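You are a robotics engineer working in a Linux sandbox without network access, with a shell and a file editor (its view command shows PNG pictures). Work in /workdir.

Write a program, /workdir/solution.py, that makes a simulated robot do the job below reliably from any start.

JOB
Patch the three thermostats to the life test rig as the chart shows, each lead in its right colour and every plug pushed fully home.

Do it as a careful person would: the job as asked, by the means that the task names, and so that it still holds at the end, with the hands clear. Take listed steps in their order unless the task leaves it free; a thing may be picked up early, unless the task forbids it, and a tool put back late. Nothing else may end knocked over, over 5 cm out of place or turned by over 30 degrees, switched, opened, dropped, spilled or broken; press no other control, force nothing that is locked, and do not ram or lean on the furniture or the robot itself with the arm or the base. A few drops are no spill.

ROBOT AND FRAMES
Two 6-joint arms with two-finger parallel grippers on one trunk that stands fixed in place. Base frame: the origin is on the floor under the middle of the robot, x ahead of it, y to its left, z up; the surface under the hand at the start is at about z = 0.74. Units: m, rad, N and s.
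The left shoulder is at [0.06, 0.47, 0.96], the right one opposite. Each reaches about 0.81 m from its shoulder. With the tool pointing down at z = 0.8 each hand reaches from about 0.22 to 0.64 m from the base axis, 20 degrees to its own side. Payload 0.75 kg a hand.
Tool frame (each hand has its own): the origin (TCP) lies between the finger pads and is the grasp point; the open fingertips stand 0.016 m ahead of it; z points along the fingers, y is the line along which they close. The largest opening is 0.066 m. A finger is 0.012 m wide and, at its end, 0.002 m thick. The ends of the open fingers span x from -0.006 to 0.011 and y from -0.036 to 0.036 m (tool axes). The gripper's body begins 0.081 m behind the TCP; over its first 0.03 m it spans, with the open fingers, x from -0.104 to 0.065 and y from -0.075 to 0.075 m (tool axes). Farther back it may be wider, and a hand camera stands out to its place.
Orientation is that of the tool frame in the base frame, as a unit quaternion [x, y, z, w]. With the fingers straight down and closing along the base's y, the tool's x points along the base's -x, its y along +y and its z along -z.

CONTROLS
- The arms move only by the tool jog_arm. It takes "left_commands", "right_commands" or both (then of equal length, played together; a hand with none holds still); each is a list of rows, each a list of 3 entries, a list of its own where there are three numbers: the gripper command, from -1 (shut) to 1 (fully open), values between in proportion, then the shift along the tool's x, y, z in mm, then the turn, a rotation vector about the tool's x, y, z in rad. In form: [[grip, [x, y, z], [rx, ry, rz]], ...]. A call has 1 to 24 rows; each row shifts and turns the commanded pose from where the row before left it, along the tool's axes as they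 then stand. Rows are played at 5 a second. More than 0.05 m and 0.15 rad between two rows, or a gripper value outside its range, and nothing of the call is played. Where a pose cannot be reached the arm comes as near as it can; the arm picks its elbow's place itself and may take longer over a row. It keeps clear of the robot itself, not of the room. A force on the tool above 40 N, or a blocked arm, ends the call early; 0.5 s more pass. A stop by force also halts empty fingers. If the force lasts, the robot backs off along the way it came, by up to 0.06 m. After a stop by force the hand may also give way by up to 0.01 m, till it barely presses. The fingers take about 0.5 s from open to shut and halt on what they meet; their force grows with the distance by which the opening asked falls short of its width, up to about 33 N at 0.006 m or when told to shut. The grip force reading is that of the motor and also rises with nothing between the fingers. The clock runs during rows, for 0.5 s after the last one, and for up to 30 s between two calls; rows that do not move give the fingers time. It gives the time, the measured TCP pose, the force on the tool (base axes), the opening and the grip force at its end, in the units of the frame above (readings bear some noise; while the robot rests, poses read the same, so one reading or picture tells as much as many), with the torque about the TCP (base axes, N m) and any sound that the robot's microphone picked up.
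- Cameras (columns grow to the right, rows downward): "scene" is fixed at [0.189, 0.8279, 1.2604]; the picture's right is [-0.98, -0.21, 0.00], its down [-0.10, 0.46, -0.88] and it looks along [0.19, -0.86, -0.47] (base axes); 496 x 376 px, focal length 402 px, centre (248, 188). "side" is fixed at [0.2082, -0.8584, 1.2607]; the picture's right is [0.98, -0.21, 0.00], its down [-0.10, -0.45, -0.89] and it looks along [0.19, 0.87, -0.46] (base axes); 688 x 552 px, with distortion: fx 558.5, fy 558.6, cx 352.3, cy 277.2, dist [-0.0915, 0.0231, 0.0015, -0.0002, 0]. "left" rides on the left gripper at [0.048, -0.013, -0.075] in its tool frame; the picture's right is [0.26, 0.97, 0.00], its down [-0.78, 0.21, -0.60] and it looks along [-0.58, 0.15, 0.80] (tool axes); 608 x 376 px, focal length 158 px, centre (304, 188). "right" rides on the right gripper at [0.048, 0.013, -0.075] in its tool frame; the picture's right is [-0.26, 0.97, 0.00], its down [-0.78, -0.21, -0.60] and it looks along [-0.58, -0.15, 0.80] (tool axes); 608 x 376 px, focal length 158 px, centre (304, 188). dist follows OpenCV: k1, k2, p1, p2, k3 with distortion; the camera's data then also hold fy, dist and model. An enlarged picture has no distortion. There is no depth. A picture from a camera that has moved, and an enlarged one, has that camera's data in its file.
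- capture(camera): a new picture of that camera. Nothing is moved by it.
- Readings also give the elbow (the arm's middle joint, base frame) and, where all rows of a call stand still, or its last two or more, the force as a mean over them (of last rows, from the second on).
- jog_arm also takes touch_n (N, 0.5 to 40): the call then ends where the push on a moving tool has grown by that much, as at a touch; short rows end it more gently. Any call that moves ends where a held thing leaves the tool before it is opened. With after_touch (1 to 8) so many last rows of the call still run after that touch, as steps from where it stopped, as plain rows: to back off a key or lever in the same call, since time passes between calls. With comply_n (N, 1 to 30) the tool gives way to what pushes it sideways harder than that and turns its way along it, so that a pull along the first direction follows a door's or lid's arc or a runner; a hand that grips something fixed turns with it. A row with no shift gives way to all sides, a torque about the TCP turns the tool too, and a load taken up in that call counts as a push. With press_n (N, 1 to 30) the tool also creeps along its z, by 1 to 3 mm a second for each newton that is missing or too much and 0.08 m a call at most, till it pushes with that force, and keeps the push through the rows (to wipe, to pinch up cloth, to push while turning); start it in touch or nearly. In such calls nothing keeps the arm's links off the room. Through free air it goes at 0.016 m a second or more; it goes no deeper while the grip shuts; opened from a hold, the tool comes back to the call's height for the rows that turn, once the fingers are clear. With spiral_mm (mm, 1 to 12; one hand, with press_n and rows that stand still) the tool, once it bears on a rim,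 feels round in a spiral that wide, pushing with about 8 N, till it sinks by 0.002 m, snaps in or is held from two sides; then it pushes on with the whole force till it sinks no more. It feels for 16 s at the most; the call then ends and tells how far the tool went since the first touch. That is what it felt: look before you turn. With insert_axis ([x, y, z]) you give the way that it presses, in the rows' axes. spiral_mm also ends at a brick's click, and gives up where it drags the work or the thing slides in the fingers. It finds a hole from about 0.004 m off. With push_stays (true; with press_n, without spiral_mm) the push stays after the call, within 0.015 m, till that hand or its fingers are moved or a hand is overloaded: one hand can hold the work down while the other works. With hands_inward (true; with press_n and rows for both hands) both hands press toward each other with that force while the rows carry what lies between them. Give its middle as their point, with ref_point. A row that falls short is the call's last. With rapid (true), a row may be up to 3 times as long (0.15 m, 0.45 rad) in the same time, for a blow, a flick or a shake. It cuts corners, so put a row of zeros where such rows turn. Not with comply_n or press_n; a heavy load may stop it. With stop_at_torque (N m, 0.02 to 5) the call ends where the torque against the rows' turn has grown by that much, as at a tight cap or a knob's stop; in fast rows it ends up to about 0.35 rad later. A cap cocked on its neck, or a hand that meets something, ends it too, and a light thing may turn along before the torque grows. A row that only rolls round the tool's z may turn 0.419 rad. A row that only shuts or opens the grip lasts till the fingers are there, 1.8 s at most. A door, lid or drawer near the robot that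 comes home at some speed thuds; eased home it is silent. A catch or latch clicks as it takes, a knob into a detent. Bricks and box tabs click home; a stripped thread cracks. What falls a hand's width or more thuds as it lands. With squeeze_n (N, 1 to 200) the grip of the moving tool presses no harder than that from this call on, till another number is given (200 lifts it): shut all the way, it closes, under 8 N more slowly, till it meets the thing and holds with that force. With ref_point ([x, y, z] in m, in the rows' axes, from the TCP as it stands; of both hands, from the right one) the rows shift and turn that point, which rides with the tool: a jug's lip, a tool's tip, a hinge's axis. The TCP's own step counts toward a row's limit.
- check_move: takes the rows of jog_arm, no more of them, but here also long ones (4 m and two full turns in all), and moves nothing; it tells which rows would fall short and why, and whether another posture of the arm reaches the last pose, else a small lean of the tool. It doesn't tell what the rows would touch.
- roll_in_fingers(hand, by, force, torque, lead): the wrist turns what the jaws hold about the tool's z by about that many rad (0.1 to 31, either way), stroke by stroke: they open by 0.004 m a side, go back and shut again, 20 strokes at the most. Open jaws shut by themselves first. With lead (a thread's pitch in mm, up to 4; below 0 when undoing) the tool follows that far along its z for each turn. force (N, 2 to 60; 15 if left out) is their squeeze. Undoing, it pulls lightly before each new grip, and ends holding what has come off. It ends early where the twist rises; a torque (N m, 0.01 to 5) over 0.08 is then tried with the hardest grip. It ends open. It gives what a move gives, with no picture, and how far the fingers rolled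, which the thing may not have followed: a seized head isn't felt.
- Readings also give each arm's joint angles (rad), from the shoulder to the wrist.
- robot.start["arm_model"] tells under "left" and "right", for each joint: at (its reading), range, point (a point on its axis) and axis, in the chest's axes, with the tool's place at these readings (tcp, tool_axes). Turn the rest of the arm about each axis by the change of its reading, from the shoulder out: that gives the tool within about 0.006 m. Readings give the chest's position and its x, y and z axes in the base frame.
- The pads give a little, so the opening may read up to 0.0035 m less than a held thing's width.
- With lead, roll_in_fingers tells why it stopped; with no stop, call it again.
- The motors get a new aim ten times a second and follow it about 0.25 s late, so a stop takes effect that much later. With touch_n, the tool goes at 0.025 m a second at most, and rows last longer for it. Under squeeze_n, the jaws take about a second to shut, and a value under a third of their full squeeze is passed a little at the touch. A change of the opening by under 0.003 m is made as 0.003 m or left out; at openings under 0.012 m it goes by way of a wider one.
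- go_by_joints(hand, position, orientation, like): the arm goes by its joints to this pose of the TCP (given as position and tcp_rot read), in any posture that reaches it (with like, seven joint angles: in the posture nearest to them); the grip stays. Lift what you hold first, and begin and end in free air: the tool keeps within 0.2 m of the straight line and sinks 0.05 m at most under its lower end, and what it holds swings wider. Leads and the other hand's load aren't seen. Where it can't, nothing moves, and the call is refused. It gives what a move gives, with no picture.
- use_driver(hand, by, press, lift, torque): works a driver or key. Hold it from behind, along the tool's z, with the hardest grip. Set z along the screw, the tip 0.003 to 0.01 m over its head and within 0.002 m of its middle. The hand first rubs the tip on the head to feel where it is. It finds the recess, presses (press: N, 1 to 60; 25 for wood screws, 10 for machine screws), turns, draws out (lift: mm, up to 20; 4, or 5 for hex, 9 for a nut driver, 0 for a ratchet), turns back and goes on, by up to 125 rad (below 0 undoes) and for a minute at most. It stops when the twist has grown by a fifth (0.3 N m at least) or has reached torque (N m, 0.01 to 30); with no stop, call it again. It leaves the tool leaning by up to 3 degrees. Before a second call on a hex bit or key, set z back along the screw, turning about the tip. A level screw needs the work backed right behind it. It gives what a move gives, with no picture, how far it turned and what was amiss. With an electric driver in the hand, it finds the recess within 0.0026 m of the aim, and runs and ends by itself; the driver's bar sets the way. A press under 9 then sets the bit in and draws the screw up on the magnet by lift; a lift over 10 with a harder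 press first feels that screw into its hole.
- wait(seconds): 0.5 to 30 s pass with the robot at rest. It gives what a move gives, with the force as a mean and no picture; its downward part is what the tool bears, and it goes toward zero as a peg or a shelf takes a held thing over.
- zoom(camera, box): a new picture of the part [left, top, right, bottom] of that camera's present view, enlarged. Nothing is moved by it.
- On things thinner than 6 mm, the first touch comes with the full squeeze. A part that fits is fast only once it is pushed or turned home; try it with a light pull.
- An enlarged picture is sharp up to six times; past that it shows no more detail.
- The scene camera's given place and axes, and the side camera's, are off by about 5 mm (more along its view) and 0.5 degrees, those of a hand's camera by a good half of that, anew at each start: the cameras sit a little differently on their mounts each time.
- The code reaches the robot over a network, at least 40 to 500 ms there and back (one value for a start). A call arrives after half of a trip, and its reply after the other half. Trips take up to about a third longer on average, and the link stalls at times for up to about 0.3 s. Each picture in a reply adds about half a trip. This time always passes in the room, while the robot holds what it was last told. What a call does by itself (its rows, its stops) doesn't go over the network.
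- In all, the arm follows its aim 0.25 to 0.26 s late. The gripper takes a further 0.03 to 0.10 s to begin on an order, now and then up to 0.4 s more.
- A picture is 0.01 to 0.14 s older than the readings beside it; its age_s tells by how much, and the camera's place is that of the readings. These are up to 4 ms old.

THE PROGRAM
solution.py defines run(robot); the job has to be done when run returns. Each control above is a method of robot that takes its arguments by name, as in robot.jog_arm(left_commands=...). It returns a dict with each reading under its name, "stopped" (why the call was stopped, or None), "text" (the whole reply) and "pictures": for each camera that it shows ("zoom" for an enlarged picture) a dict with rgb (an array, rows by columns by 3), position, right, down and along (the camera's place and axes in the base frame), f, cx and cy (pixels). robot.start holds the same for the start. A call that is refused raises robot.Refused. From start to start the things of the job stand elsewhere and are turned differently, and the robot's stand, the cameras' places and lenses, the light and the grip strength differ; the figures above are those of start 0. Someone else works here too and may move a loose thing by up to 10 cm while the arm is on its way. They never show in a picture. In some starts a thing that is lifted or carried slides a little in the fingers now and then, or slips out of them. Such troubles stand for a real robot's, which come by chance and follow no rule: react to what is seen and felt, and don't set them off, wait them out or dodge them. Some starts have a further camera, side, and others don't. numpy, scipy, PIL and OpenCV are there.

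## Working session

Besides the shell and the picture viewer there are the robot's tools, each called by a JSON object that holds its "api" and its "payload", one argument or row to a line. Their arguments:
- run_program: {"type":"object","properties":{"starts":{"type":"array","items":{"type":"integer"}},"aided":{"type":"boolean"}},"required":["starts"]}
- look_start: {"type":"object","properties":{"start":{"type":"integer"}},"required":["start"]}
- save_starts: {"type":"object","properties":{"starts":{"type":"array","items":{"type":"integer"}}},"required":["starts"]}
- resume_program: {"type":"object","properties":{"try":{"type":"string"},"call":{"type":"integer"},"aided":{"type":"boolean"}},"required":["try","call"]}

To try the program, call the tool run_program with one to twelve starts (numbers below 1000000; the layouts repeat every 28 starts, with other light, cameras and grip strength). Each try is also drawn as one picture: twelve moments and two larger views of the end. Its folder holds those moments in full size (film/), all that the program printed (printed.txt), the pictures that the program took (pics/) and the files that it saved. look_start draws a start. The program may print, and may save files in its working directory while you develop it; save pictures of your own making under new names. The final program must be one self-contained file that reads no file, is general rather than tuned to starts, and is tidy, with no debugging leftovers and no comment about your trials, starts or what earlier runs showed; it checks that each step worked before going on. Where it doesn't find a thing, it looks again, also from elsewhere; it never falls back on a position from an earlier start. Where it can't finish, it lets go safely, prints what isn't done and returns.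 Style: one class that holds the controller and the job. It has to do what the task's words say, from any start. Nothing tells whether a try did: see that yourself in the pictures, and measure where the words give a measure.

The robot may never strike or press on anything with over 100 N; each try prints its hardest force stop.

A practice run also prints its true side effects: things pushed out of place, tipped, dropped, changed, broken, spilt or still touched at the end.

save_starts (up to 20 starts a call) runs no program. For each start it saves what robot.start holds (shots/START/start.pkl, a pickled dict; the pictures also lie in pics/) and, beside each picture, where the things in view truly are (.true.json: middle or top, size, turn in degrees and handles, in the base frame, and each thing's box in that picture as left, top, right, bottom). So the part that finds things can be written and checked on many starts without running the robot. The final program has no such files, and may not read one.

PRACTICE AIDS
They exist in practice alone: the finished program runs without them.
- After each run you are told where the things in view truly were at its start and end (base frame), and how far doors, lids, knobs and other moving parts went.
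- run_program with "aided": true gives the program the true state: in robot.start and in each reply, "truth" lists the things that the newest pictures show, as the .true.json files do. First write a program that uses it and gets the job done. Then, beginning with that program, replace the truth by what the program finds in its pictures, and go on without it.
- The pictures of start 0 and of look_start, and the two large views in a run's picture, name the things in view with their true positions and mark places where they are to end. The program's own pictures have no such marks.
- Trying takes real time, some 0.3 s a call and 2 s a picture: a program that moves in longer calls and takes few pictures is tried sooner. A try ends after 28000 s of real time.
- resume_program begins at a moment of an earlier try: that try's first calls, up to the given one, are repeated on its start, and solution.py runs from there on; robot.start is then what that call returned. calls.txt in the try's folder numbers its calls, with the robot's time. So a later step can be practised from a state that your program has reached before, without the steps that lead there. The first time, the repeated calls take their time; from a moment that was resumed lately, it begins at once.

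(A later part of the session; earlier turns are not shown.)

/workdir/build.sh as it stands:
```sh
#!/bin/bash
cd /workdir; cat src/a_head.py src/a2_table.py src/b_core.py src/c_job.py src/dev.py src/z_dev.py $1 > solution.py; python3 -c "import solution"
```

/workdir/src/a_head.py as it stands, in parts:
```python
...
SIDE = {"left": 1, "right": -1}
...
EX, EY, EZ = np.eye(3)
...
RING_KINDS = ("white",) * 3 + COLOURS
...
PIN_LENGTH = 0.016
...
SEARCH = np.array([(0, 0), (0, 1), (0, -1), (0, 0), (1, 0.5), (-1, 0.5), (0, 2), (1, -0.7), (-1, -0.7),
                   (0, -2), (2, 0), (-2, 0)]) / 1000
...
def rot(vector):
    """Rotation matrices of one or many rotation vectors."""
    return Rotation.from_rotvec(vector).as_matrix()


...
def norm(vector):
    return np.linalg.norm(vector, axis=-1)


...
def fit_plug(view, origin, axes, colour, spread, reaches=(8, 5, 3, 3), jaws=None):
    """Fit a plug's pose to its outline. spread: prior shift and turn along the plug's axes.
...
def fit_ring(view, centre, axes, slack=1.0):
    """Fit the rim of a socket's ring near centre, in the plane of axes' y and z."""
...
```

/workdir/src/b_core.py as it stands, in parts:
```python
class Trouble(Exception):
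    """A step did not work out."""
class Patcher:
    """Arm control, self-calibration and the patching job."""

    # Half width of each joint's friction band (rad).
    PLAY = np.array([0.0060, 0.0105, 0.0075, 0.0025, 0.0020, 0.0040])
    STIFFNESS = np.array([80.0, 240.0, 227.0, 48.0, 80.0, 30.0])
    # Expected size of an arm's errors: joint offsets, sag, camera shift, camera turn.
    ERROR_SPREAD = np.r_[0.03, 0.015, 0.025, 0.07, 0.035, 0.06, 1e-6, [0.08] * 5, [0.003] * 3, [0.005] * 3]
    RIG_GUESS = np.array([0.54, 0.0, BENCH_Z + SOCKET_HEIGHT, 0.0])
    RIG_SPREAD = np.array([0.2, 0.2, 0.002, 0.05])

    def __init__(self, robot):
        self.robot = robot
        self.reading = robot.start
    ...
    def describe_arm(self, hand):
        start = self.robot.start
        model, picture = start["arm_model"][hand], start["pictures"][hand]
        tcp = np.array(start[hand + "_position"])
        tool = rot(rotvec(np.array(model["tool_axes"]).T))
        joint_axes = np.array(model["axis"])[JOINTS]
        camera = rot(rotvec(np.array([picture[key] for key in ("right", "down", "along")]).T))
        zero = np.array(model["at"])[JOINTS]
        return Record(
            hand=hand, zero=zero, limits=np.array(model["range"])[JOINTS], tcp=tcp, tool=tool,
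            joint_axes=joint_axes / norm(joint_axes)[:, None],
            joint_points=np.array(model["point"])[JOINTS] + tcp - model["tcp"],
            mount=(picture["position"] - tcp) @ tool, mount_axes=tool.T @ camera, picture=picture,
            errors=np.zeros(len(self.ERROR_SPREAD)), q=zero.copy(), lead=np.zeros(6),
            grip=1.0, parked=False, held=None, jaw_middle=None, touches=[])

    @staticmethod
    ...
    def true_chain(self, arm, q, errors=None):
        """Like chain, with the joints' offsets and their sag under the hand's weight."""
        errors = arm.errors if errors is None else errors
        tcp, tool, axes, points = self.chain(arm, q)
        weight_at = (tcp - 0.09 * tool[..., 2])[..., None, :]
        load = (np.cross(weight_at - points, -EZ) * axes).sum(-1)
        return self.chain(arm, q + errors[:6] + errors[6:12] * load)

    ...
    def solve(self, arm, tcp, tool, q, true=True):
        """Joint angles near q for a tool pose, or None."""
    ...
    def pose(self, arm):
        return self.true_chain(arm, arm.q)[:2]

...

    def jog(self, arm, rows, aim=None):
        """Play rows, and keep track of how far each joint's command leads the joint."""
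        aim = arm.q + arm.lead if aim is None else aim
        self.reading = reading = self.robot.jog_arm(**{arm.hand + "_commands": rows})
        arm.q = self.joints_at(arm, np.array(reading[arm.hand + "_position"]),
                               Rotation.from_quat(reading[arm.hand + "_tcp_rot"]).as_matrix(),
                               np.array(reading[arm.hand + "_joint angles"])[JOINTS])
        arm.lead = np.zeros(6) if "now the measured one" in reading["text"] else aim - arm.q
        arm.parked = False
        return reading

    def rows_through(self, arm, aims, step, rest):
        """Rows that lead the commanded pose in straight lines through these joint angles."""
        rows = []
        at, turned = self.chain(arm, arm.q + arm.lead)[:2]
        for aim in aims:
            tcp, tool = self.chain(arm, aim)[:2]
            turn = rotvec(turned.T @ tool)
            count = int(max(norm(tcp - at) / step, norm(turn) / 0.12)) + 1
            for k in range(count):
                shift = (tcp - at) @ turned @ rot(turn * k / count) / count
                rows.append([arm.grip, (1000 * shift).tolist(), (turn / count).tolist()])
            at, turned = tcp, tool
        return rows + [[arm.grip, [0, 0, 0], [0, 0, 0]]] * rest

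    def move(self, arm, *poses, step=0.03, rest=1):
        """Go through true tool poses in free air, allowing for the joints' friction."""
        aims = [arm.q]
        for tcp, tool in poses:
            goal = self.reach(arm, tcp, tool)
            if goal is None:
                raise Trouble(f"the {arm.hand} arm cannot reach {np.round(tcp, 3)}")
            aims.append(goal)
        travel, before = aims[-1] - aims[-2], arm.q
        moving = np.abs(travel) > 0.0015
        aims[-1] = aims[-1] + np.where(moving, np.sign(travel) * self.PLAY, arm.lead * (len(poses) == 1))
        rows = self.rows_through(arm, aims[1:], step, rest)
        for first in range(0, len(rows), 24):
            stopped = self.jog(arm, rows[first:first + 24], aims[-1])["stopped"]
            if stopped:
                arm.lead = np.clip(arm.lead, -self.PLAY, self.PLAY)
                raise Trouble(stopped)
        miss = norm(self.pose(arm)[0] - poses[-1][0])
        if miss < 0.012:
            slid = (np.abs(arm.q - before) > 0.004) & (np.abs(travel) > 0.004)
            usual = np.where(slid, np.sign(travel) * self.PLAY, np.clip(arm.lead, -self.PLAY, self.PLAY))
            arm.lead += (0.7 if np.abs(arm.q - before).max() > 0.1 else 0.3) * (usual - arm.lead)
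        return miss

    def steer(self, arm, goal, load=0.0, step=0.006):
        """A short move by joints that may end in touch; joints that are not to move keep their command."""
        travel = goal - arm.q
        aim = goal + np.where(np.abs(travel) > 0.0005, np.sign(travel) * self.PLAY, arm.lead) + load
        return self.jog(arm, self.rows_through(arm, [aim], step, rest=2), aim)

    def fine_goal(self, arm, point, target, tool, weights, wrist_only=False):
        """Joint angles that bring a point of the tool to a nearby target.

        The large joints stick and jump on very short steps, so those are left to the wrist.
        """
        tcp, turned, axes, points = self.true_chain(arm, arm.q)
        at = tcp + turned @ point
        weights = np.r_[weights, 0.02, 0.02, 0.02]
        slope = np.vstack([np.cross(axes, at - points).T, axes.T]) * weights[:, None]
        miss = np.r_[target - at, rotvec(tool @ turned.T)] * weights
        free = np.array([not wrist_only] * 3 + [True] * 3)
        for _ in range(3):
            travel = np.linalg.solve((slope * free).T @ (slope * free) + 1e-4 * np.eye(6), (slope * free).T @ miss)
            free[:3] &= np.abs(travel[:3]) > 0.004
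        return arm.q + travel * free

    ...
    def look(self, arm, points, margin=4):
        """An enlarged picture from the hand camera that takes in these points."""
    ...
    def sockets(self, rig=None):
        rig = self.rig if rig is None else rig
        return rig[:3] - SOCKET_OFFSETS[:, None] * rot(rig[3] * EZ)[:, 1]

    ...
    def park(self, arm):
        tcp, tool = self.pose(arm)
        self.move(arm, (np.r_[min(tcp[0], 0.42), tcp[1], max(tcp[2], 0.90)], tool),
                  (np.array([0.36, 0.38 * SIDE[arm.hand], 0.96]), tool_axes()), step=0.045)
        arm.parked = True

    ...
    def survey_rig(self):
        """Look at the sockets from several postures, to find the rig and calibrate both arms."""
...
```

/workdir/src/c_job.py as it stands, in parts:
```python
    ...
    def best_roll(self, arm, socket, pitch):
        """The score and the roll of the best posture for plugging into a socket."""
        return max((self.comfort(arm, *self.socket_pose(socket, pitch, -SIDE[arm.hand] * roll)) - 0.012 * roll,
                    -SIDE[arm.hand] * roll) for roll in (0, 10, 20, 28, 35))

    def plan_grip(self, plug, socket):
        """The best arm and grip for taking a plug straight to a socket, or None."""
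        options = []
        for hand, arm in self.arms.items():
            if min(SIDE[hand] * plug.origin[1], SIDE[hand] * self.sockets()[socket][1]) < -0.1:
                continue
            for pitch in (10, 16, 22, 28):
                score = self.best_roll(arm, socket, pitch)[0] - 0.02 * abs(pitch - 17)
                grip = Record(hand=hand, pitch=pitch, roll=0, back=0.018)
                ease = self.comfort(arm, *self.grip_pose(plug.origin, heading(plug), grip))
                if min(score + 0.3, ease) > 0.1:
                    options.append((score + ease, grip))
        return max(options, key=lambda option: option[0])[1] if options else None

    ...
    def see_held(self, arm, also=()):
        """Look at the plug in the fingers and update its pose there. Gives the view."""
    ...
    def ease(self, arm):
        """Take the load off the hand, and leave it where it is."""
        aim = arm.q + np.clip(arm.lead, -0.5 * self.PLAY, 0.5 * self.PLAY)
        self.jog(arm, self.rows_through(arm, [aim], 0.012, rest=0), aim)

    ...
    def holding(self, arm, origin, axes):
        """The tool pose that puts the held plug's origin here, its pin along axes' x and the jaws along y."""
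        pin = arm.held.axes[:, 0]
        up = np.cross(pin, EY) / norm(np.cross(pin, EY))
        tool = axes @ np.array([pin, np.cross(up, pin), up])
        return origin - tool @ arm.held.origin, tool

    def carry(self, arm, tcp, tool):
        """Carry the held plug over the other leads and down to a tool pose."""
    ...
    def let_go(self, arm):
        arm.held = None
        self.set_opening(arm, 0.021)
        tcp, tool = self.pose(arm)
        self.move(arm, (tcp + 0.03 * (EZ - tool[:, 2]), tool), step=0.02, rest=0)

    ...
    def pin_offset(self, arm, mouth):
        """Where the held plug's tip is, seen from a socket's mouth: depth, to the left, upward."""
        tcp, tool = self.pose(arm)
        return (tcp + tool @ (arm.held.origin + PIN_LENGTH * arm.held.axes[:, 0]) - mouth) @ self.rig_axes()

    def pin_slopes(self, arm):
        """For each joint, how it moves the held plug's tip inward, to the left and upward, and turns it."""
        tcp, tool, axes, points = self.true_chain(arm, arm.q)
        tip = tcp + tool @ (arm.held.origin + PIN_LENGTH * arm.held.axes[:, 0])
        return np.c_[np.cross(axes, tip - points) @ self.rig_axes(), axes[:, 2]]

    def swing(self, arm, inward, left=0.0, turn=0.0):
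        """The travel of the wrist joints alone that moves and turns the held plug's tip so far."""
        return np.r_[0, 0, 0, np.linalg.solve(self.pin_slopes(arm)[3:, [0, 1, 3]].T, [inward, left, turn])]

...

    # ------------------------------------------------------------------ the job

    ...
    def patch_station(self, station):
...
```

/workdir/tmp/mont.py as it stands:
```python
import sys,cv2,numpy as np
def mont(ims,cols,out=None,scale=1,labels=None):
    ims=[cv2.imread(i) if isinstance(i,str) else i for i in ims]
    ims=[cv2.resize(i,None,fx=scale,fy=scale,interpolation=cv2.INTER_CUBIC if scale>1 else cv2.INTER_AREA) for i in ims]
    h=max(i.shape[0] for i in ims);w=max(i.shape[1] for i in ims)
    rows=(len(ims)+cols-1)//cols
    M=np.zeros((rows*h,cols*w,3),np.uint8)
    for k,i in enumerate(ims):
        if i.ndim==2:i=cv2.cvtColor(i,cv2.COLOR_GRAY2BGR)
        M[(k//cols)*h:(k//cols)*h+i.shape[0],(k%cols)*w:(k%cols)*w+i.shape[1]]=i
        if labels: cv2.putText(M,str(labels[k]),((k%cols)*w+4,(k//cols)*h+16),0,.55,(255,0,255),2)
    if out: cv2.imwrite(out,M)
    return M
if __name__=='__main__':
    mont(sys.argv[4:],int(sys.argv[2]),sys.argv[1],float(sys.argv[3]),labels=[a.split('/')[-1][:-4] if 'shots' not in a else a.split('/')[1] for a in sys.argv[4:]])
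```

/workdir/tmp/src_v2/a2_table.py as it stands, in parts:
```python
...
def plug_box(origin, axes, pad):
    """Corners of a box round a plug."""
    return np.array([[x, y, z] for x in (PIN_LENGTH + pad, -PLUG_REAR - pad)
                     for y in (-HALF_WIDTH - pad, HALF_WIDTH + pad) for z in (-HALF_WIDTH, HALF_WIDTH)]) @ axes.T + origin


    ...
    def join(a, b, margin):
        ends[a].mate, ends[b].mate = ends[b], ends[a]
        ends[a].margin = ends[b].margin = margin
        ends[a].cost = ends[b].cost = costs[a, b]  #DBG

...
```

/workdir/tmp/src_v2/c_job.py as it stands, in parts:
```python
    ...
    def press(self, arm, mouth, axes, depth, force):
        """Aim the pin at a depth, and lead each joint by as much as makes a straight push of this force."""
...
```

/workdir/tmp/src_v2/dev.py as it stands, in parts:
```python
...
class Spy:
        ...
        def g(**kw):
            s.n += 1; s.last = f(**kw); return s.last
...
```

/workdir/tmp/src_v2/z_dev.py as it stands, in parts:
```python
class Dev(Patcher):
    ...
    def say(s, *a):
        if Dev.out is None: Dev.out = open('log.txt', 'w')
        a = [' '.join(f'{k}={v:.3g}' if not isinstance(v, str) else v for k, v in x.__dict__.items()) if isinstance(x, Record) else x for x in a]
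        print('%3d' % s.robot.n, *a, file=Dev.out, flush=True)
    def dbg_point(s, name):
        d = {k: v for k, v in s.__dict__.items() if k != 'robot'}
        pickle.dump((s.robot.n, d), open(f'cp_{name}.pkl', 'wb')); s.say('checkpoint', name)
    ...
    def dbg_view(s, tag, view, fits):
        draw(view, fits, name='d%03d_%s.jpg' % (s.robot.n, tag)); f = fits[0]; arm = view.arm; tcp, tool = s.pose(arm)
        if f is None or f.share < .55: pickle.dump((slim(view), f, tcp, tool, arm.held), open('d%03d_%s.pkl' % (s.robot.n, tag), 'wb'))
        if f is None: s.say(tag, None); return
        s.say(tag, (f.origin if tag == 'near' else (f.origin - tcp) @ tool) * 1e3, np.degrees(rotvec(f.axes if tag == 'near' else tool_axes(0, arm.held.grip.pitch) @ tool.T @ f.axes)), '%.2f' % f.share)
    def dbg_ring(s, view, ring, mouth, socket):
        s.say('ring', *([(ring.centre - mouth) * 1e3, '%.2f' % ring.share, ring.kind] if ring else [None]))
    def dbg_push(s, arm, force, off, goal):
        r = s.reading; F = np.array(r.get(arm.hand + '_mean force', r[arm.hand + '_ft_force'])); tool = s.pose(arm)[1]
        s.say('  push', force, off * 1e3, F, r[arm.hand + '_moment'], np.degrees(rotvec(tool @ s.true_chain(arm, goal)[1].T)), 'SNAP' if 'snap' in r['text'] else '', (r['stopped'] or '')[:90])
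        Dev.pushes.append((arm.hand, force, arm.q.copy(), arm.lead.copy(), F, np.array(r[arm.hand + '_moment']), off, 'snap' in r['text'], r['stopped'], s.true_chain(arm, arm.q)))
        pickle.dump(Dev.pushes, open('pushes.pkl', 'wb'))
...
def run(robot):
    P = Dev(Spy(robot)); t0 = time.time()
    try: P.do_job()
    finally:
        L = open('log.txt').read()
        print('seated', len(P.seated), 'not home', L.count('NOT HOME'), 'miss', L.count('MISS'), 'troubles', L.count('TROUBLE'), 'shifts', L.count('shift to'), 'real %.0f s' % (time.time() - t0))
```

View /workdir/start0/pics/000_scene.png

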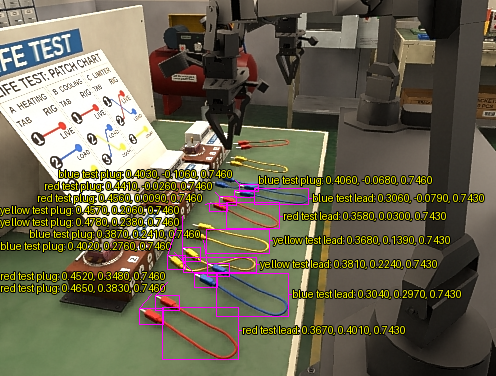

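```bash
cd /workdir; mkdir -p tmp/src_v3; cp src/*.py tmp/src_v3/; python3 - <<'EOF'
import re
p='src/b_core.py'; s=open(p).read()
s=s.replace('''    # Half width of each joint's friction band (rad).
    PLAY = np.array([0.0060, 0.0105, 0.0075, 0.0025, 0.0020, 0.0040])
''','''    # Half width of each joint's friction band, and the scatter of where it comes to rest (rad).
    PLAY = np.array([0.0060, 0.0115, 0.0075, 0.0025, 0.0020, 0.0040])
    SCATTER = np.array([0.0013, 0.0013, 0.0013, 0.004, 0.004, 0.004])
''')
s=s.replace('''q=zero.copy(), lead=np.zeros(6),
''','''q=zero.copy(), lead=np.zeros(6),
            play=self.PLAY.copy(), doubt=np.zeros((6, 2, 2)),
''')
a=s.index('        travel, before = aims[-1] - aims[-2], arm.q'); b=s.index('    def fine_goal')
s=s[:a]+'''        travel, before = aims[-1] - aims[-2], arm.q
        resting = arm.lead * (len(poses) == 1) * [1, 1, 1, 0, 0, 0]
        aims[-1] = aims[-1] + np.where(np.abs(travel) > 0.0015, np.sign(travel) * arm.play, resting)
        rows = self.rows_through(arm, aims[1:], step, rest)
        for first in range(0, len(rows), 24):
            stopped = self.jog(arm, rows[first:first + 24], aims[-1])["stopped"]
            if stopped:
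                arm.lead = np.clip(arm.lead, -arm.play, arm.play)
                raise Trouble(stopped)
        miss = norm(self.pose(arm)[0] - poses[-1][0])
        if miss < 0.012 and rest:
            self.learn_play(arm, travel, arm.q - before)
        return miss

    def learn_play(self, arm, travel, moved):
        """Refine each joint's lead and friction band by where a free move has left it."""
        size = np.abs(moved).max()
        for j, doubt in enumerate(arm.doubt):
            doubt += np.diag([0.015 * size + 0.0004, 0.15 * self.PLAY[j] * min(size / 0.3, 1)]) ** 2
            if min(abs(moved[j]), abs(travel[j])) > 0.004:
                effect = np.array([1, np.sign(travel[j])])
                gain = doubt @ effect / (effect @ doubt @ effect + self.SCATTER[j] ** 2)
                drift, wider = gain * (arm.lead[j] - effect[1] * arm.play[j])
                arm.play[j] = np.clip(arm.play[j] + wider, 0.6 * self.PLAY[j], 1.6 * self.PLAY[j])
                doubt -= np.outer(gain, effect @ doubt)
            else:
                drift = 0.3 * (arm.lead[j] - np.clip(arm.lead[j], -arm.play[j], arm.play[j]))
            arm.lead[j] -= drift

    def steer(self, arm, goal):
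        """A short move by joints that may end in touch; joints that are not to move keep their command."""
        travel = goal - arm.q
        aim = goal + np.where(np.abs(travel) > 0.0005, np.sign(travel) * arm.play, arm.lead)
        return self.jog(arm, self.rows_through(arm, [aim], 0.006, rest=2), aim)

'''+s[b:]
s=s.replace('''    def fine_goal(self, arm, point, target, tool, weights, wrist_only=False):''','''    def fine_goal(self, arm, point, target, tool, weights):''')
s=s.replace('''free = np.array([not wrist_only] * 3 + [True] * 3)''','''free = np.ones(6, bool)''')
s=s.replace('''    def jog(self, arm, rows, aim=None):''','''    def jog(self, arm, rows, aim=None, **options):''')
s=s.replace('''self.robot.jog_arm(**{arm.hand + "_commands": rows})''','''self.robot.jog_arm(**{arm.hand + "_commands": rows}, **options)''')
s=s.replace('''        arm.lead = np.zeros(6) if "now the measured one" in reading["text"] else aim - arm.q
''','''        arm.lead = np.zeros(6) if "now the measured one" in reading["text"] else aim - arm.q
        if reading["stopped"]:
            arm.doubt[:, 0, 0] += 0.01 ** 2
''')
s=s.replace('''    def rows_through(self, arm, aims, step, rest):''','''    def rows_through(self, arm, aims, step, rest, turn_step=0.12):''')
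s=s.replace('norm(turn) / 0.12)','norm(turn) / turn_step)')
open(p,'w').write(s)

p='src/c_job.py'; s=open(p).read()
a=s.index('    def swing(self'); b=s.index('    # ------------------------------------------------------------------ the job')
s=s[:a]+'''    def press(self, arm, target, axes, depth, force):
        """Aim the pin at a depth, and lead each joint by as much as makes a straight push of this force."""
        goal = self.solve(arm, *self.holding(arm, target + (depth - PIN_LENGTH) * axes[:, 0], axes), arm.q)
        if goal is None:
            raise Trouble("the socket is out of reach")
        slopes = self.pin_slopes(arm)
        travel = np.linalg.solve(np.c_[slopes[:, :3], self.true_chain(arm, goal)[2]].T, np.eye(6)[0])
        aim = goal + np.tanh(travel / 0.3) * arm.play + force * slopes[:, 0] / self.STIFFNESS
        self.jog(arm, self.rows_through(arm, [aim], 0.012 if force else 0.004, rest=1), aim)
        self.dbg_push(arm, force, self.pin_offset(arm, target), goal)  #DBG
        return self.pin_offset(arm, target)

    def slide_in(self, arm, target, axes):
        """Slide the pin in with the whole arm, up to the socket's spring. Tells whether it got there."""
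        depth, force = -0.002, 0.0
        for _ in range(10):
            offset = self.press(arm, target, axes, min(depth + 0.004, 0.013), force)
            gain, depth = offset[0] - depth, offset[0]
            if depth > 0.0097 or (depth < 0.0025 and (norm(offset[1:]) > 0.002 or force > 6)):
                break
            if gain < 0.0015 or not force:
                force += 3.5
            if force > 15:
                break
        return depth > 0.0065

    def snap_home(self, arm, mouth):
        """Push the plug home with the wrist, while the large joints stand braced. Tells whether it snapped."""
        force, snapped = 10.0, False
        for _ in range(14):
            depth, slopes = self.pin_offset(arm, mouth)[0], self.pin_slopes(arm)
            swing = np.r_[0, 0, 0, np.linalg.solve(slopes[3:, [0, 1, 3]].T, [0.003, 0, 0])]
            aim = arm.q + swing + slopes[:, 0] * (force + np.array([6, 6, 6, 0, 0, 0])) / self.STIFFNESS
            rows = self.rows_through(arm, [aim], 0.14, rest=1, turn_step=0.4)
            reading = self.jog(arm, rows, aim, rapid=True)
            self.dbg_push(arm, force, self.pin_offset(arm, mouth), arm.q)  #DBG
            if snapped:
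                break
            snapped = "snap" in reading["text"]
            if not snapped:
                force += 4 * (self.pin_offset(arm, mouth)[0] - depth < 0.0015)
                if force > 31 or depth > PIN_LENGTH + 0.002:
                    break
        self.ease(arm)
        return snapped

    def push_home(self, arm, mouth):
        """Push a plug that is in its socket home, and again if it has slid in the fingers."""
        for _ in range(3):
            snapped = self.snap_home(arm, mouth)
            if snapped:
                return
            self.see_held(arm)
            self.say("NO SNAP", self.pin_offset(arm, mouth) * 1e3)  #DBG
            if self.pin_offset(arm, mouth)[0] > PIN_LENGTH - 0.001:
                return

    def insert(self, arm, socket):
        """Bring the held plug to a socket, guide its pin in and push it home."""
        held, rig_axes, mouth = arm.held, self.rig_axes(), self.sockets()[socket]
        pitch = np.degrees(np.arcsin(held.axes[2, 0]))
        axes = rig_axes @ rot(np.radians(self.best_roll(arm, socket, pitch)[1]) * EX)

        def before(point, gap):
            return self.holding(arm, point - (gap + PIN_LENGTH) * rig_axes[:, 0], axes)

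        self.carry(arm, *before(mouth, 0.028))
        for attempt, across in enumerate(SEARCH):
            if attempt % 3 == 0:
                if attempt:
                    self.move(arm, before(mouth, 0.028), step=0.02)
                self.move(arm, before(mouth, 0.017), step=0.01, rest=2)
                view = self.see_held(arm, [mouth + rig_axes @ [0, y, z] for y in (-0.012, 0.012) for z in (-0.012, 0.012)])
                ring = fit_ring(view, mouth, rig_axes, slack=0.05)
                self.dbg_ring(view, ring, mouth, socket)  #DBG
                if ring and ring.share > 0.35 and ring.kind == RING_KINDS[socket % 6]:
                    mouth = ring.centre
            target = mouth + rig_axes[:, 1:] @ across
            self.move(arm, before(target, 0.003), step=0.008, rest=2)
            self.say("  gap", across * 1e3, self.pin_offset(arm, target) * 1e3, arm.play * 1e3)  #DBG
            if self.slide_in(arm, target, axes):
                break
            self.say("MISS")  #DBG
            self.move(arm, before(mouth, 0.013), step=0.008)
        else:
            raise Trouble("the pin does not find the socket")
        self.seated[socket] = Record(colour=held.colour, origin=mouth, axes=axes, socket=socket, mate=None)
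        self.push_home(arm, mouth)
        self.let_go(arm)
        self.say("GAP", self.seat_gap(arm, socket))  #DBG

    def seat_gap(self, arm, socket):
        """How far the plug in a socket stands out, as the hand camera sees it; None if it is not seen there."""
        plug = self.seated[socket]
        view = self.look(arm, plug_box(plug.origin, plug.axes, 0.008))
        fits = [fit_plug(view, plug.origin - gap * plug.axes[:, 0], plug.axes, plug.colour,
                         (0.004, 0.001, 0.0005, 0.3, 0.03, 0.03), (14, 9, 6, 4, 3)) for gap in (0, 0.005)]
        fit = max(filter(None, fits), key=lambda fit: fit.share, default=None)
        self.dbg_view("seat", view, [fit])  #DBG
        if fit and fit.share > 0.35:
            return (plug.origin - fit.origin) @ plug.axes[:, 0]
        return None

'''+s[b:]
s=s.replace('''            if min(SIDE[hand] * plug.origin[1], SIDE[hand] * self.sockets()[socket][1]) < -0.1:
                continue
''','''            own_side = SIDE[hand] * self.sockets()[socket][1]
            if SIDE[hand] * plug.origin[1] < -0.1 or own_side < -0.04:
                continue
''')
s=s.replace("options.append((score + ease, grip))","options.append((score + ease + 10 * own_side, grip))")
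s=s.replace("-0.5 * self.PLAY, 0.5 * self.PLAY","-0.5 * arm.play, 0.5 * arm.play")
open(p,'w').write(s)
p='src/z_dev.py'; s=open(p).read()
s=s.replace("(f.origin if tag == 'near' else","(f.origin if tag != 'held' else").replace("f.axes if tag == 'near' else","f.axes if tag != 'held' else")
s=s.replace("'not home', L.count('NOT HOME')","'no snap', L.count('NO SNAP')")
s=s.replace("if f is None or f.share < .55: pickle","if f is None or f.share < .55 or tag == 'seat': pickle")
open(p,'w').write(s)
EOF
cat > tmp/x.py <<'EOF'

def _job(s):
    s.survey_rig(); s.dbg_point('survey'); s.patch_station(1)
    for arm in s.arms.values(): s.park(arm)
Dev.do_job = _job
EOF
./build.sh tmp/x.py; cat tmp/ins.py
```

```text
import sys,re
# compact insertion log
for r in sys.argv[1:]:
    print('#####',r); cur=''
    for l in open(f'/workdir/runs/{r}/log.txt'):
        l=re.sub(r'\[ +','[',re.sub(' +',' ',l.strip())); w=l.split()
        if '==' in l: print(cur); cur=f'{w[0]} s{w[3]} {w[4][0]} '+re.search(r'(left|right|None)',l).group(1)[0]+' '
        elif ' ring' in l: cur+='\n     R'+' '.join(w[3:6])
        elif ' gap ' in l: v=[float(x) for x in re.search(r'\[(.*?)\]',l).group(1).split()]; cur+=' G(%.1f %.1f %.1f)'%tuple(v)
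        elif ' line ' in l: v=[float(x) for x in re.search(r'\[(.*?)\]',l).group(1).split()]; cur+=' L(%.1f %.1f %.1f)'%tuple(v)
        elif ' push ' in l:
            v=[float(x) for x in re.search(r'\[(.*?)\]',l).group(1).split()]; f=float(w[2])
            cur+=(' %g:%.1f(%.1f %.1f)'%(f,*v) if f in(0,2) or 'SNAP' in l or v[0]<.9 else ' %g:%.1f'%(f,v[0]))+('!' if 'SNAP' in l else '')+('[F]' if 'force on' in l else '[B]' if 'blocked' in l else '')
        elif 'MISS' in l or 'NOT HOME' in l or 'TROUBLE' in l: cur+=' '+' '.join(w[1:8])
        elif 'shoulder' in l: cur+=' sh'+re.search(r'\[(.*?)\]',l).group(0)
    print(cur)
```

{"api": "run_program", "payload": {
  "starts": [2,13,17,26,8,21]
}}

```text
start 2: the program ran to its end; ended at 405 s after 315 calls; force stops 1, the hardest at 40 N; side effects: none; picture: runs/018_start2/film.png
truly, at the start (base frame, m): red test lead middle [0.344, 0.317, 0.743]; red test plug middle [0.443, 0.333, 0.746], turned -91.0 degrees; red test plug middle [0.442, 0.295, 0.746], turned -91.0 degrees; blue test lead middle [0.379, 0.228, 0.743]; blue test plug middle [0.479, 0.216, 0.746], turned -108.0 degrees; blue test plug middle [0.467, 0.18, 0.746], turned -108.0 degrees; yellow test lead middle [0.382, 0.096, 0.743]; yellow test plug middle [0.478, 0.126, 0.746], turned -84.0 degrees; yellow test plug middle [0.482, 0.089, 0.746], turned -84.0 degrees; red test lead middle [0.293, -0.054, 0.743]; red test plug middle [0.393, -0.041, 0.746], turned -94.0 degrees; red test plug middle [0.39, -0.079, 0.746], turned -94.0 degrees; blue test lead middle [0.359, -0.1, 0.743]; blue test plug middle [0.462, -0.102, 0.746], turned -114.0 degrees; blue test plug middle [0.447, -0.136, 0.746], turned -114.0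 degrees; yellow test lead middle [0.306, 0.056, 0.743]
truly, at the end (base frame, m): red test lead middle [0.344, 0.317, 0.743]; red test plug middle [0.443, 0.333, 0.746], turned -91.0 degrees; red test plug middle [0.442, 0.295, 0.746], turned -91.0 degrees; blue test lead middle [0.379, 0.228, 0.743]; blue test plug middle [0.479, 0.216, 0.746], turned -108.0 degrees; blue test plug middle [0.467, 0.18, 0.746], turned -108.0 degrees; yellow test lead middle [0.382, 0.096, 0.743]; yellow test plug middle [0.478, 0.126, 0.746], turned -84.0 degrees; yellow test plug middle [0.482, 0.089, 0.746], turned -84.0 degrees; red test lead middle [0.311, -0.063, 0.743]; red test plug middle [0.41, -0.087, 0.746], turned -108.0 degrees; red test plug middle [0.398, -0.099, 0.746], turned -102.0 degrees; blue test lead middle [0.409, -0.08, 0.761]; blue test plug middle [0.504, -0.028, 0.776], turned -90.0 degrees; blue test plug middle [0.504, -0.108, 0.776], turned -90.0 degrees; yellow test lead middle [0.414, -0.072, 0.763]
seated 4 no snap 1 miss 4 troubles 6 shifts 0 real 577 s

start 13: the program ran to its end; ended at 736 s after 434 calls; force stops 4, the hardest at 40 N; side effects: none; picture: runs/018_start13/film.png
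truly, at the start (base frame, m): red test lead middle [0.284, 0.312, 0.743]; red test plug middle [0.382, 0.293, 0.746], turned -112.0 degrees; red test plug middle [0.368, 0.258, 0.746], turned -112.0 degrees; blue test lead middle [0.362, 0.219, 0.743]; blue test plug middle [0.461, 0.233, 0.746], turned -93.0 degrees; blue test plug middle [0.459, 0.195, 0.746], turned -93.0 degrees; yellow test lead middle [0.35, 0.119, 0.743]; yellow test plug middle [0.448, 0.136, 0.746], turned -91.0 degrees; yellow test plug middle [0.448, 0.098, 0.746], turned -91.0 degrees; red test lead middle [0.284, -0.032, 0.743]; red test plug middle [0.384, -0.024, 0.746], turned -96.0 degrees; red test plug middle [0.379, -0.061, 0.746], turned -96.0 degrees; blue test lead middle [0.338, -0.081, 0.744]; blue test plug middle [0.436, -0.103, 0.746], turned -114.0 degrees; blue test plug middle [0.421, -0.138, 0.746], turned -114.0 degrees; yellow test lead middle [0.381, 0.014, 0.743]
truly, at the end (base frame, m): red test lead middle [0.284, 0.312, 0.743]; red test plug middle [0.382, 0.293, 0.746], turned -112.0 degrees; red test plug middle [0.368, 0.258, 0.746], turned -112.0 degrees; blue test lead middle [0.362, 0.219, 0.743]; blue test plug middle [0.461, 0.233, 0.746], turned -93.0 degrees; blue test plug middle [0.459, 0.195, 0.746], turned -93.0 degrees; yellow test lead middle [0.35, 0.119, 0.743]; yellow test plug middle [0.448, 0.136, 0.746], turned -91.0 degrees; yellow test plug middle [0.448, 0.098, 0.746], turned -91.0 degrees; red test lead middle [0.45, -0.048, 0.769]; red test plug middle [0.504, 0.044, 0.776], turned -90.0 degrees; red test plug middle [0.504, -0.072, 0.776], turned -90.0 degrees; blue test lead middle [0.449, -0.082, 0.762]; blue test plug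 middle [0.439, -0.089, 0.755], turned -161.0 degrees; blue test plug middle [0.379, -0.051, 0.747], turned -150.0 degrees; yellow test lead middle [0.418, -0.06, 0.76]
seated 6 no snap 1 miss 4 troubles 3 shifts 3 real 1245 s

start 17: the program ran to its end; ended at 406 s after 322 calls; force stops 1, the hardest at 40 N; side effects: none; picture: runs/018_start17/film.png
truly, at the start (base frame, m): red test lead middle [0.362, 0.418, 0.743]; red test plug middle [0.456, 0.384, 0.746], turned -120.0 degrees; red test plug middle [0.437, 0.351, 0.746], turned -120.0 degrees; blue test lead middle [0.27, 0.239, 0.743]; blue test plug middle [0.366, 0.269, 0.746], turned -83.0 degrees; blue test plug middle [0.37, 0.231, 0.746], turned -83.0 degrees; yellow test lead middle [0.298, 0.133, 0.744]; yellow test plug middle [0.388, 0.18, 0.746], turned -70.0 degrees; yellow test plug middle [0.396, 0.147, 0.746], turned -73.0 degrees; red test lead middle [0.317, -0.013, 0.743]; red test plug middle [0.415, 0.01, 0.746], turned -88.0 degrees; red test plug middle [0.416, -0.028, 0.746], turned -88.0 degrees; blue test lead middle [0.304, -0.119, 0.743]; blue test plug middle [0.391, -0.067, 0.746], turned -70.0 degrees; blue test plug middle [0.404, -0.103, 0.746], turned -70.0 degrees; yellow test lead middle [0.352, 0.089, 0.743]
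truly, at the end (base frame, m): red test lead middle [0.362, 0.418, 0.743]; red test plug middle [0.456, 0.384, 0.746], turned -120.0 degrees; red test plug middle [0.437, 0.351, 0.746], turned -120.0 degrees; blue test lead middle [0.27, 0.239, 0.743]; blue test plug middle [0.366, 0.269, 0.746], turned -83.0 degrees; blue test plug middle [0.37, 0.231, 0.746], turned -83.0 degrees; yellow test lead middle [0.299, 0.132, 0.743]; yellow test plug middle [0.388, 0.18, 0.746], turned -70.0 degrees; yellow test plug middle [0.396, 0.146, 0.746], turned -71.0 degrees; red test lead middle [0.411, 0.034, 0.76]; red test plug middle [0.504, 0.094, 0.776], turned -90.0 degrees; red test plug middle [0.504, -0.022, 0.776], turned -90.0 degrees; blue test lead middle [0.408, -0.017, 0.761]; blue test plug middle [0.504, 0.022, 0.776], turned -90.0 degrees; blue test plug middle [0.504, -0.058, 0.776], turned -90.0 degrees; yellow test lead middle [0.424, 0.005, 0.764]
seated 6 no snap 0 miss 2 troubles 1 shifts 1 real 572 s

start 26: the program ran to its end; ended at 451 s after 338 calls; force stops 4, the hardest at 40 N; side effects: none; picture: runs/018_start26/film.png
truly, at the start (base frame, m): red test lead middle [0.343, 0.266, 0.743]; red test plug middle [0.441, 0.288, 0.746], turned -88.0 degrees; red test plug middle [0.442, 0.25, 0.746], turned -88.0 degrees; blue test lead middle [0.439, 0.174, 0.746]; blue test plug middle [0.516, 0.23, 0.746], turned -54.0 degrees; blue test plug middle [0.538, 0.199, 0.746], turned -54.0 degrees; yellow test lead middle [0.354, 0.158, 0.743]; yellow test plug middle [0.453, 0.145, 0.746], turned -109.0 degrees; yellow test plug middle [0.441, 0.109, 0.746], turned -109.0 degrees; red test lead middle [0.374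, -0.04, 0.744]; red test plug middle [0.473, -0.039, 0.746], turned -99.0 degrees; red test plug middle [0.469, -0.076, 0.746], turned -101.0 degrees; blue test lead middle [0.4, -0.153, 0.743]; blue test plug middle [0.494, -0.116, 0.746], turned -79.0 degrees; blue test plug middle [0.501, -0.154, 0.746], turned -79.0 degrees; yellow test lead middle [0.348, 0.008, 0.744]
truly, at the end (base frame, m): red test lead middle [0.343, 0.266, 0.743]; red test plug middle [0.441, 0.288, 0.746], turned -88.0 degrees; red test plug middle [0.442, 0.25, 0.746], turned -88.0 degrees; blue test lead middle [0.439, 0.174, 0.746]; blue test plug middle [0.516, 0.23, 0.746], turned -54.0 degrees; blue test plug middle [0.538, 0.199, 0.746], turned -54.0 degrees; yellow test lead middle [0.354, 0.158, 0.743]; yellow test plug middle [0.453, 0.145, 0.746], turned -109.0 degrees; yellow test plug middle [0.441, 0.109, 0.746], turned -109.0 degrees; red test lead middle [0.461, -0.015, 0.759]; red test plug middle [0.553, 0.044, 0.776], turned -90.0 degrees; red test plug middle [0.554, -0.072, 0.776], turned -90.0 degrees; blue test lead middle [0.458, -0.067, 0.76]; blue test plug middle [0.554, -0.028, 0.776], turned -90.0 degrees; blue test plug middle [0.554, -0.108, 0.776], turned -90.0 degrees; yellow test lead middle [0.464, -0.068, 0.763]
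seated 6 no snap 0 miss 9 troubles 1 shifts 0 real 617 s

start 8: the program ran to its end; ended at 442 s after 340 calls; force stops 2, the hardest at 40 N; side effects: none; picture: runs/018_start8/film.png
truly, at the start (base frame, m): red test lead middle [0.351, 0.362, 0.743]; red test plug middle [0.443, 0.403, 0.746], turned -77.0 degrees; red test plug middle [0.452, 0.366, 0.746], turned -77.0 degrees; blue test lead middle [0.371, 0.253, 0.743]; blue test plug middle [0.455, 0.31, 0.746], turned -67.0 degrees; blue test plug middle [0.469, 0.275, 0.746], turned -66.0 degrees; yellow test lead middle [0.326, 0.2, 0.744]; yellow test plug middle [0.422, 0.231, 0.746], turned -81.0 degrees; yellow test plug middle [0.425, 0.193, 0.746], turned -84.0 degrees; red test lead middle [0.361, 0.029, 0.743]; red test plug middle [0.458, 0.067, 0.746], turned -73.0 degrees; red test plug middle [0.456, 0.029, 0.746], turned -74.0 degrees; blue test lead middle [0.364, -0.027, 0.743]; blue test plug middle [0.462, -0.012, 0.746], turned -91.0 degrees; blue test plug middle [0.463, -0.05, 0.746], turned -93.0 degrees; yellow test lead middle [0.469, 0.219, 0.744]
truly, at the end (base frame, m): red test lead middle [0.351, 0.362, 0.743]; red test plug middle [0.443, 0.403, 0.746], turned -77.0 degrees; red test plug middle [0.452, 0.366, 0.746], turned -77.0 degrees; blue test lead middle [0.371, 0.253, 0.743]; blue test plug middle [0.455, 0.31, 0.746], turned -67.0 degrees; blue test plug middle [0.469, 0.275, 0.746], turned -66.0 degrees; yellow test lead middle [0.465, 0.033, 0.761]; yellow test plug middle [0.554, 0.108, 0.776], turned -90.0 degrees; yellow test plug middle [0.554, -0.044, 0.776], turned -90.0 degrees; red test lead middle [0.461, 0.086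, 0.759]; red test plug middle [0.554, 0.144, 0.776], turned -90.0 degrees; red test plug middle [0.554, 0.028, 0.776], turned -90.0 degrees; blue test lead middle [0.457, 0.032, 0.762]; blue test plug middle [0.554, 0.072, 0.776], turned -90.0 degrees; blue test plug middle [0.554, -0.008, 0.776], turned -90.0 degrees; yellow test lead middle [0.469, 0.219, 0.744]
seated 6 no snap 0 miss 9 troubles 1 shifts 1 real 578 s

start 21: the program ran to its end; ended at 377 s after 322 calls; force stops 3, the hardest at 40 N; side effects: none; picture: runs/018_start21/film.png
truly, at the start (base frame, m): red test lead middle [0.406, 0.254, 0.743]; red test plug middle [0.506, 0.255, 0.746], turned -100.0 degrees; red test plug middle [0.499, 0.217, 0.746], turned -100.0 degrees; blue test lead middle [0.386, 0.164, 0.743]; blue test plug middle [0.485, 0.181, 0.746], turned -91.0 degrees; blue test plug middle [0.484, 0.143, 0.746], turned -91.0 degrees; yellow test lead middle [0.321, 0.055, 0.743]; yellow test plug middle [0.418, 0.082, 0.746], turned -86.0 degrees; yellow test plug middle [0.421, 0.044, 0.746], turned -86.0 degrees; red test lead middle [0.397, -0.078, 0.743]; red test plug middle [0.499, -0.08, 0.746], turned -101.0 degrees; red test plug middle [0.488, -0.116, 0.746], turned -103.0 degrees; blue test lead middle [0.356, -0.169, 0.744]; blue test plug middle [0.457, -0.154, 0.746], turned -94.0 degrees; blue test plug middle [0.453, -0.192, 0.746], turned -90.0 degrees; yellow test lead middle [0.44, -0.007, 0.743]
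truly, at the end (base frame, m): red test lead middle [0.406, 0.254, 0.743]; red test plug middle [0.506, 0.255, 0.746], turned -100.0 degrees; red test plug middle [0.499, 0.217, 0.746], turned -100.0 degrees; blue test lead middle [0.386, 0.164, 0.743]; blue test plug middle [0.485, 0.181, 0.746], turned -91.0 degrees; blue test plug middle [0.484, 0.143, 0.746], turned -91.0 degrees; yellow test lead middle [0.321, 0.055, 0.743]; yellow test plug middle [0.418, 0.082, 0.746], turned -86.0 degrees; yellow test plug middle [0.421, 0.044, 0.746], turned -86.0 degrees; red test lead middle [0.461, -0.066, 0.757]; red test plug middle [0.554, -0.006, 0.776], turned -90.0 degrees; red test plug middle [0.554, -0.122, 0.776], turned -90.0 degrees; blue test lead middle [0.458, -0.118, 0.76]; blue test plug middle [0.554, -0.078, 0.776], turned -90.0 degrees; blue test plug middle [0.554, -0.158, 0.776], turned -90.0 degrees; yellow test lead middle [0.462, -0.118, 0.763]
seated 6 no snap 3 miss 3 troubles 2 shifts 0 real 525 s
```

```bash
cd /workdir; cat > tmp/ins.py <<'EOF'
import sys,re
# compact insertion log
for r in sys.argv[1:]:
    print('#####',r); cur=''
    for l in open(f'/workdir/runs/{r}/log.txt'):
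        l=re.sub(r'\[ +','[',re.sub(' +',' ',l.strip())); w=l.split()
        V=[[float(x) for x in g.split()] for g in re.findall(r'\[([-0-9. ]+)\]',l)]
        if '==' in l: print(cur); cur=f'{w[0]} s{w[3]} {w[4][0]} '+re.search(r'(left|right|None)',l).group(1)[0]+' '
        elif ' ring' in l: cur+=' R'+('(%.1f %.1f)'%tuple(V[0][1:]) if V else 'None')
        elif ' gap ' in l: cur+='\n    <%.1f %.1f> G(%.1f %.1f %.1f)'%(*V[0],*V[1])
        elif ' push ' in l:
            v=V[0]; f=float(w[2])
            cur+=(' %g:%.1f(%.1f %.1f)'%(f,*v) if v[0]<2.5 else ' %g:%.0f'%(f,v[0]))+('!' if 'SNAP' in l else '')+('[F]' if 'force on' in l else '[B]' if 'blocked' in l else '')
        elif 'NO SNAP' in l or 'TROUBLE' in l or 'shift to' in l: cur+=' '+' '.join(w[1:8])
        elif 'GAP' in l: cur+=' GAP '+(w[2] if w[2]=='None' else '%.1f'%(float(w[2])*1e3))
    print(cur)
EOF
python3 tmp/ins.py 018_start2 018_start13 018_start26
```

```text
##### 018_start2

43 s8 b r  R(0.2 -0.1)
    <0.0 0.0> G(-3.2 -0.5 -0.6) 0:0.9(0.9 -0.4) 3.5:5 3.5:9 3.5:11 10:13 10:13 14:15 14:16! 14:17 GAP -0.4
80 s10 b r  R(0.5 0.1)
    <0.0 0.0> G(-4.0 0.2 -0.0) 0:2.0(0.2 -0.8) 3.5:2.5(0.2 -1.2) 7:10 10:13 10:17! 10:17 GAP -0.1
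114 s11 y r  R(0.5 -0.2)
    <0.0 0.0> G(-4.1 -0.8 -0.3) 0:1.3(0.8 -0.3) 3.5:6 3.5:9 3.5:11 10:12 14:13 18:14 22:14 26:14[B] 30:16[F] NO SNAP [14.93 -1.21 -0.33] 10:15 14:16! 14:17 GAP 0.2
158 s7 y l  R(0.4 -0.2)
    <0.0 0.0> G(-2.3 -0.4 1.0) 0:0.8(-1.9 0.8)
    <0.0 1.0> G(-4.4 -0.3 0.4) 0:1.2(-1.3 -0.6) 3.5:1.7(-0.9 -0.8) 7:1.8(-0.8 -0.9)
    <0.0 -1.0> G(-2.7 0.6 -0.1) 0:0.7(-2.2 -0.1) R(-0.1 0.0)
    <0.0 0.0> G(-1.2 1.3 -0.3) 0:0.4(-0.9 -0.7) 3.5:1.1(-0.7 -0.5) 7:1.4(-0.7 -0.6)
    <1.0 0.5> G(-3.4 -1.0 -0.4) 0:-0.1(-1.4 -0.5) 3.5:0.1(-1.7 -0.8) 7:5 7:10 7:11 10:14 10:17! 10:17 GAP 0.4
216 s6 r l  TROUBLE a finger stands on something beside
233 s6 r l  TROUBLE the plug does not sit well
258 s6 r l  TROUBLE the plug is not where it
272 s6 r l  TROUBLE a finger stands on something beside
289 s6 r l  TROUBLE the plug is not where it
302 s6 r l  TROUBLE a finger stands on something beside
##### 018_start13

43 s8 b r  shift to [445.00 -31.53 746.00] left pitch=30
69 s6 r l  shift to [445.00 7.30 746.00] left pitch=16 TROUBLE the lead has caught on something
97 s6 r l  shift to [430.00 18.09 746.00] left pitch=16
122 s6 r l  R(-0.1 0.0)
    <0.0 0.0> G(-4.6 0.3 -2.3) 0:0.5(-0.2 -1.1) 3.5:5 3.5:6 7:9 7:11 10:12 10:13 14:16! 14:17 GAP 0.4
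161 s9 r r  R(0.0 0.4)
    <0.0 0.0> G(-3.0 0.8 -0.6) 0:1.1(1.2 -0.6) 3.5:6 3.5:10 10:12 10:12 14:12 18:12 22:12[B] 26:17![B] 26:18[B] GAP 0.6
200 s11 y r  R(-0.1 0.4)
    <0.0 0.0> G(-4.0 1.1 -0.4) 0:0.8(1.2 -1.1) 3.5:1.1(1.5 -1.1) 7:1.2(1.6 -1.1)
    <0.0 1.0> G(-3.8 1.5 -1.7) 0:1.1(-0.6 -1.9) 3.5:6 3.5:10 10:12 10:12 14:12 18:12 22:13 26:14[B] 30:17![B] 30:19[B] GAP 0.4
246 s7 y l  R(0.0 -0.1)
    <0.0 0.0> G(-4.8 -1.8 -0.9) 0:-0.2(-1.1 -1.5) 3.5:0.9(-1.3 -1.3) 7:1.0(-1.8 -1.4)
    <0.0 1.0> G(-3.9 -0.2 -0.6) 0:1.1(-1.6 0.4) 3.5:5 3.5:6 3.5:9 3.5:10 10:12 10:12 14:13 18:12[B] 22:16![B] 22:17[F] GAP 0.6
292 s8 b r  R(0.3 0.8)
    <0.0 0.0> G(-4.2 -0.0 -0.7) 0:-0.2(1.2 -0.5) 3.5:0.0(1.3 -0.5) 7:1.1(1.3 0.2)
    <0.0 1.0> G(-1.9 0.5 1.6) 0:-0.2(1.1 -0.1) 3.5:3 3.5:5 7:9 7:10 10:15! 10:16 GAP 0.9
333 s10 b r  TROUBLE another cable lies on the plug
356 s10 b r  TROUBLE another cable lies on the plug
378 s10 b r  R(0.1 0.6)
    <0.0 0.0> G(-4.4 2.1 -1.7) 0:0.7(1.9 -1.0)
    <0.0 1.0> G(-3.5 0.1 -1.2) 0:0.4(0.7 -0.3) 3.5:2.5(-1.0 0.0) 3.5:7 3.5:7 7:7 10.5:7 14:7 10:7 14:7 18:7 22:8 26:9[B] 30:11[B] 30:13[B] 30:14[B] NO SNAP [5.39 0.95 1.24] 10:6 14:6 18:6 22:8 22:8 26:9[B] 30:12[F] 30:15[B] 30:17[F] 30:22![F] 30:23[B] GAP 0.4
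##### 018_start26

43 s6 r l  TROUBLE the lead has caught on something
68 s6 r l  R(0.1 0.1)
    <0.0 0.0> G(-2.0 1.0 -0.6) 0:1.1(-1.4 0.0) 3.5:1.3(-2.3 -0.9)
    <0.0 1.0> G(-4.2 0.7 -2.1) 0:1.3(-1.3 0.3) 3.5:2.2(-0.9 0.2) 7:7 7:11 10:11 14:12 18:12 22:12[B] 26:17![B] 26:18[F] GAP 0.7
112 s9 r r  R(-0.3 -0.6)
    <0.0 0.0> G(-3.2 -1.0 -0.7) 0:0.5(1.4 -0.0) 3.5:0.8(1.8 -0.4) 7:1.8(1.0 -0.3)
    <0.0 1.0> G(-4.5 1.7 1.2) 0:0.3(2.3 0.2)
    <0.0 -1.0> G(-3.4 -0.8 -1.2) 0:1.1(0.6 -0.6) 3.5:1.4(0.6 -0.7) 7:1.4(0.5 -0.8) R(0.1 -0.4)
    <0.0 0.0> G(-2.9 -0.3 -2.2) 0:-0.9(1.2 -0.1) 3.5:0.4(1.7 0.5) 7:0.5(1.8 0.3)
    <1.0 0.5> G(-3.9 0.2 1.2) 0:0.3(2.0 -1.0)
    <-1.0 0.5> G(-2.5 1.1 -1.1) 0:0.3(1.2 -0.7) 3.5:0.4(1.4 -0.9) 7:0.5(1.4 -1.1) R(-0.2 0.4)
    <0.0 2.0> G(-4.5 1.1 -1.0) 0:0.9(1.0 -0.8) 3.5:1.3(1.1 -0.8) 7:5 7:8 7:10 10.5:10 10:10[F] 14:11[F] 14:12 18:12 22:16![B] 22:16[F] GAP 0.3
184 s8 b r  R(-0.3 -0.9)
    <0.0 0.0> G(-1.1 -1.6 0.2) 0:0.6(0.2 -0.5) 3.5:0.8(0.2 -0.6) 7:1.4(0.2 -0.2)
    <0.0 1.0> G(-3.8 0.9 1.1) 0:1.2(0.4 -0.1) 3.5:4 3.5:6 7:9 7:11 10:12 14:12 18:15![B] 18:16 GAP 0.0
226 s10 b r  R(-0.3 -0.5)
    <0.0 0.0> G(-1.7 0.8 -0.9) 0:0.6(1.2 -0.7) 3.5:1.5(0.7 -0.6) 7:9 7:13 10:14! 10:16 GAP 0.4
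260 s11 y r  R(-0.1 -0.8)
    <0.0 0.0> G(-3.3 -1.2 -1.0) 0:-0.2(0.9 0.4) 3.5:4 3.5:5 3.5:8 3.5:10 3.5:10 10:12 10:12 14:15 14:16! 14:17 GAP 0.3
299 s7 y r  R(-0.2 -0.7)
    <0.0 0.0> G(-2.5 0.7 0.0) 0:0.6(0.3 -1.1) 3.5:1.4(0.1 -0.6) 7:1.6(0.3 -0.8)
    <0.0 1.0> G(-3.4 -1.4 0.6) 0:0.6(0.3 -0.6) 3.5:4 3.5:6 3.5:9 3.5:10 10:11 14:12 18:14[B] 22:16![B] 22:16[B] GAP 0.5
```

```bash
cd /workdir; ls runs/018_start13/*_top.jpg runs/018_start2/*_top.jpg | tr '\n' ' '; python3 tmp/mont.py tmp/a.png 4 0.8 runs/018_start13/d{043,069,097,122,200,292,333,378}_top.jpg
```

```text
runs/018_start13/d043_top.jpg runs/018_start13/d069_top.jpg runs/018_start13/d097_top.jpg runs/018_start13/d122_top.jpg runs/018_start13/d161_top.jpg runs/018_start13/d200_top.jpg runs/018_start13/d246_top.jpg runs/018_start13/d292_top.jpg runs/018_start13/d333_top.jpg runs/018_start13/d356_top.jpg runs/018_start13/d378_top.jpg runs/018_start2/d043_top.jpg runs/018_start2/d080_top.jpg runs/018_start2/d114_top.jpg runs/018_start2/d158_top.jpg runs/018_start2/d216_top.jpg runs/018_start2/d233_top.jpg runs/018_start2/d258_top.jpg runs/018_start2/d272_top.jpg runs/018_start2/d289_top.jpg runs/018_start2/d302_top.jpg 
```

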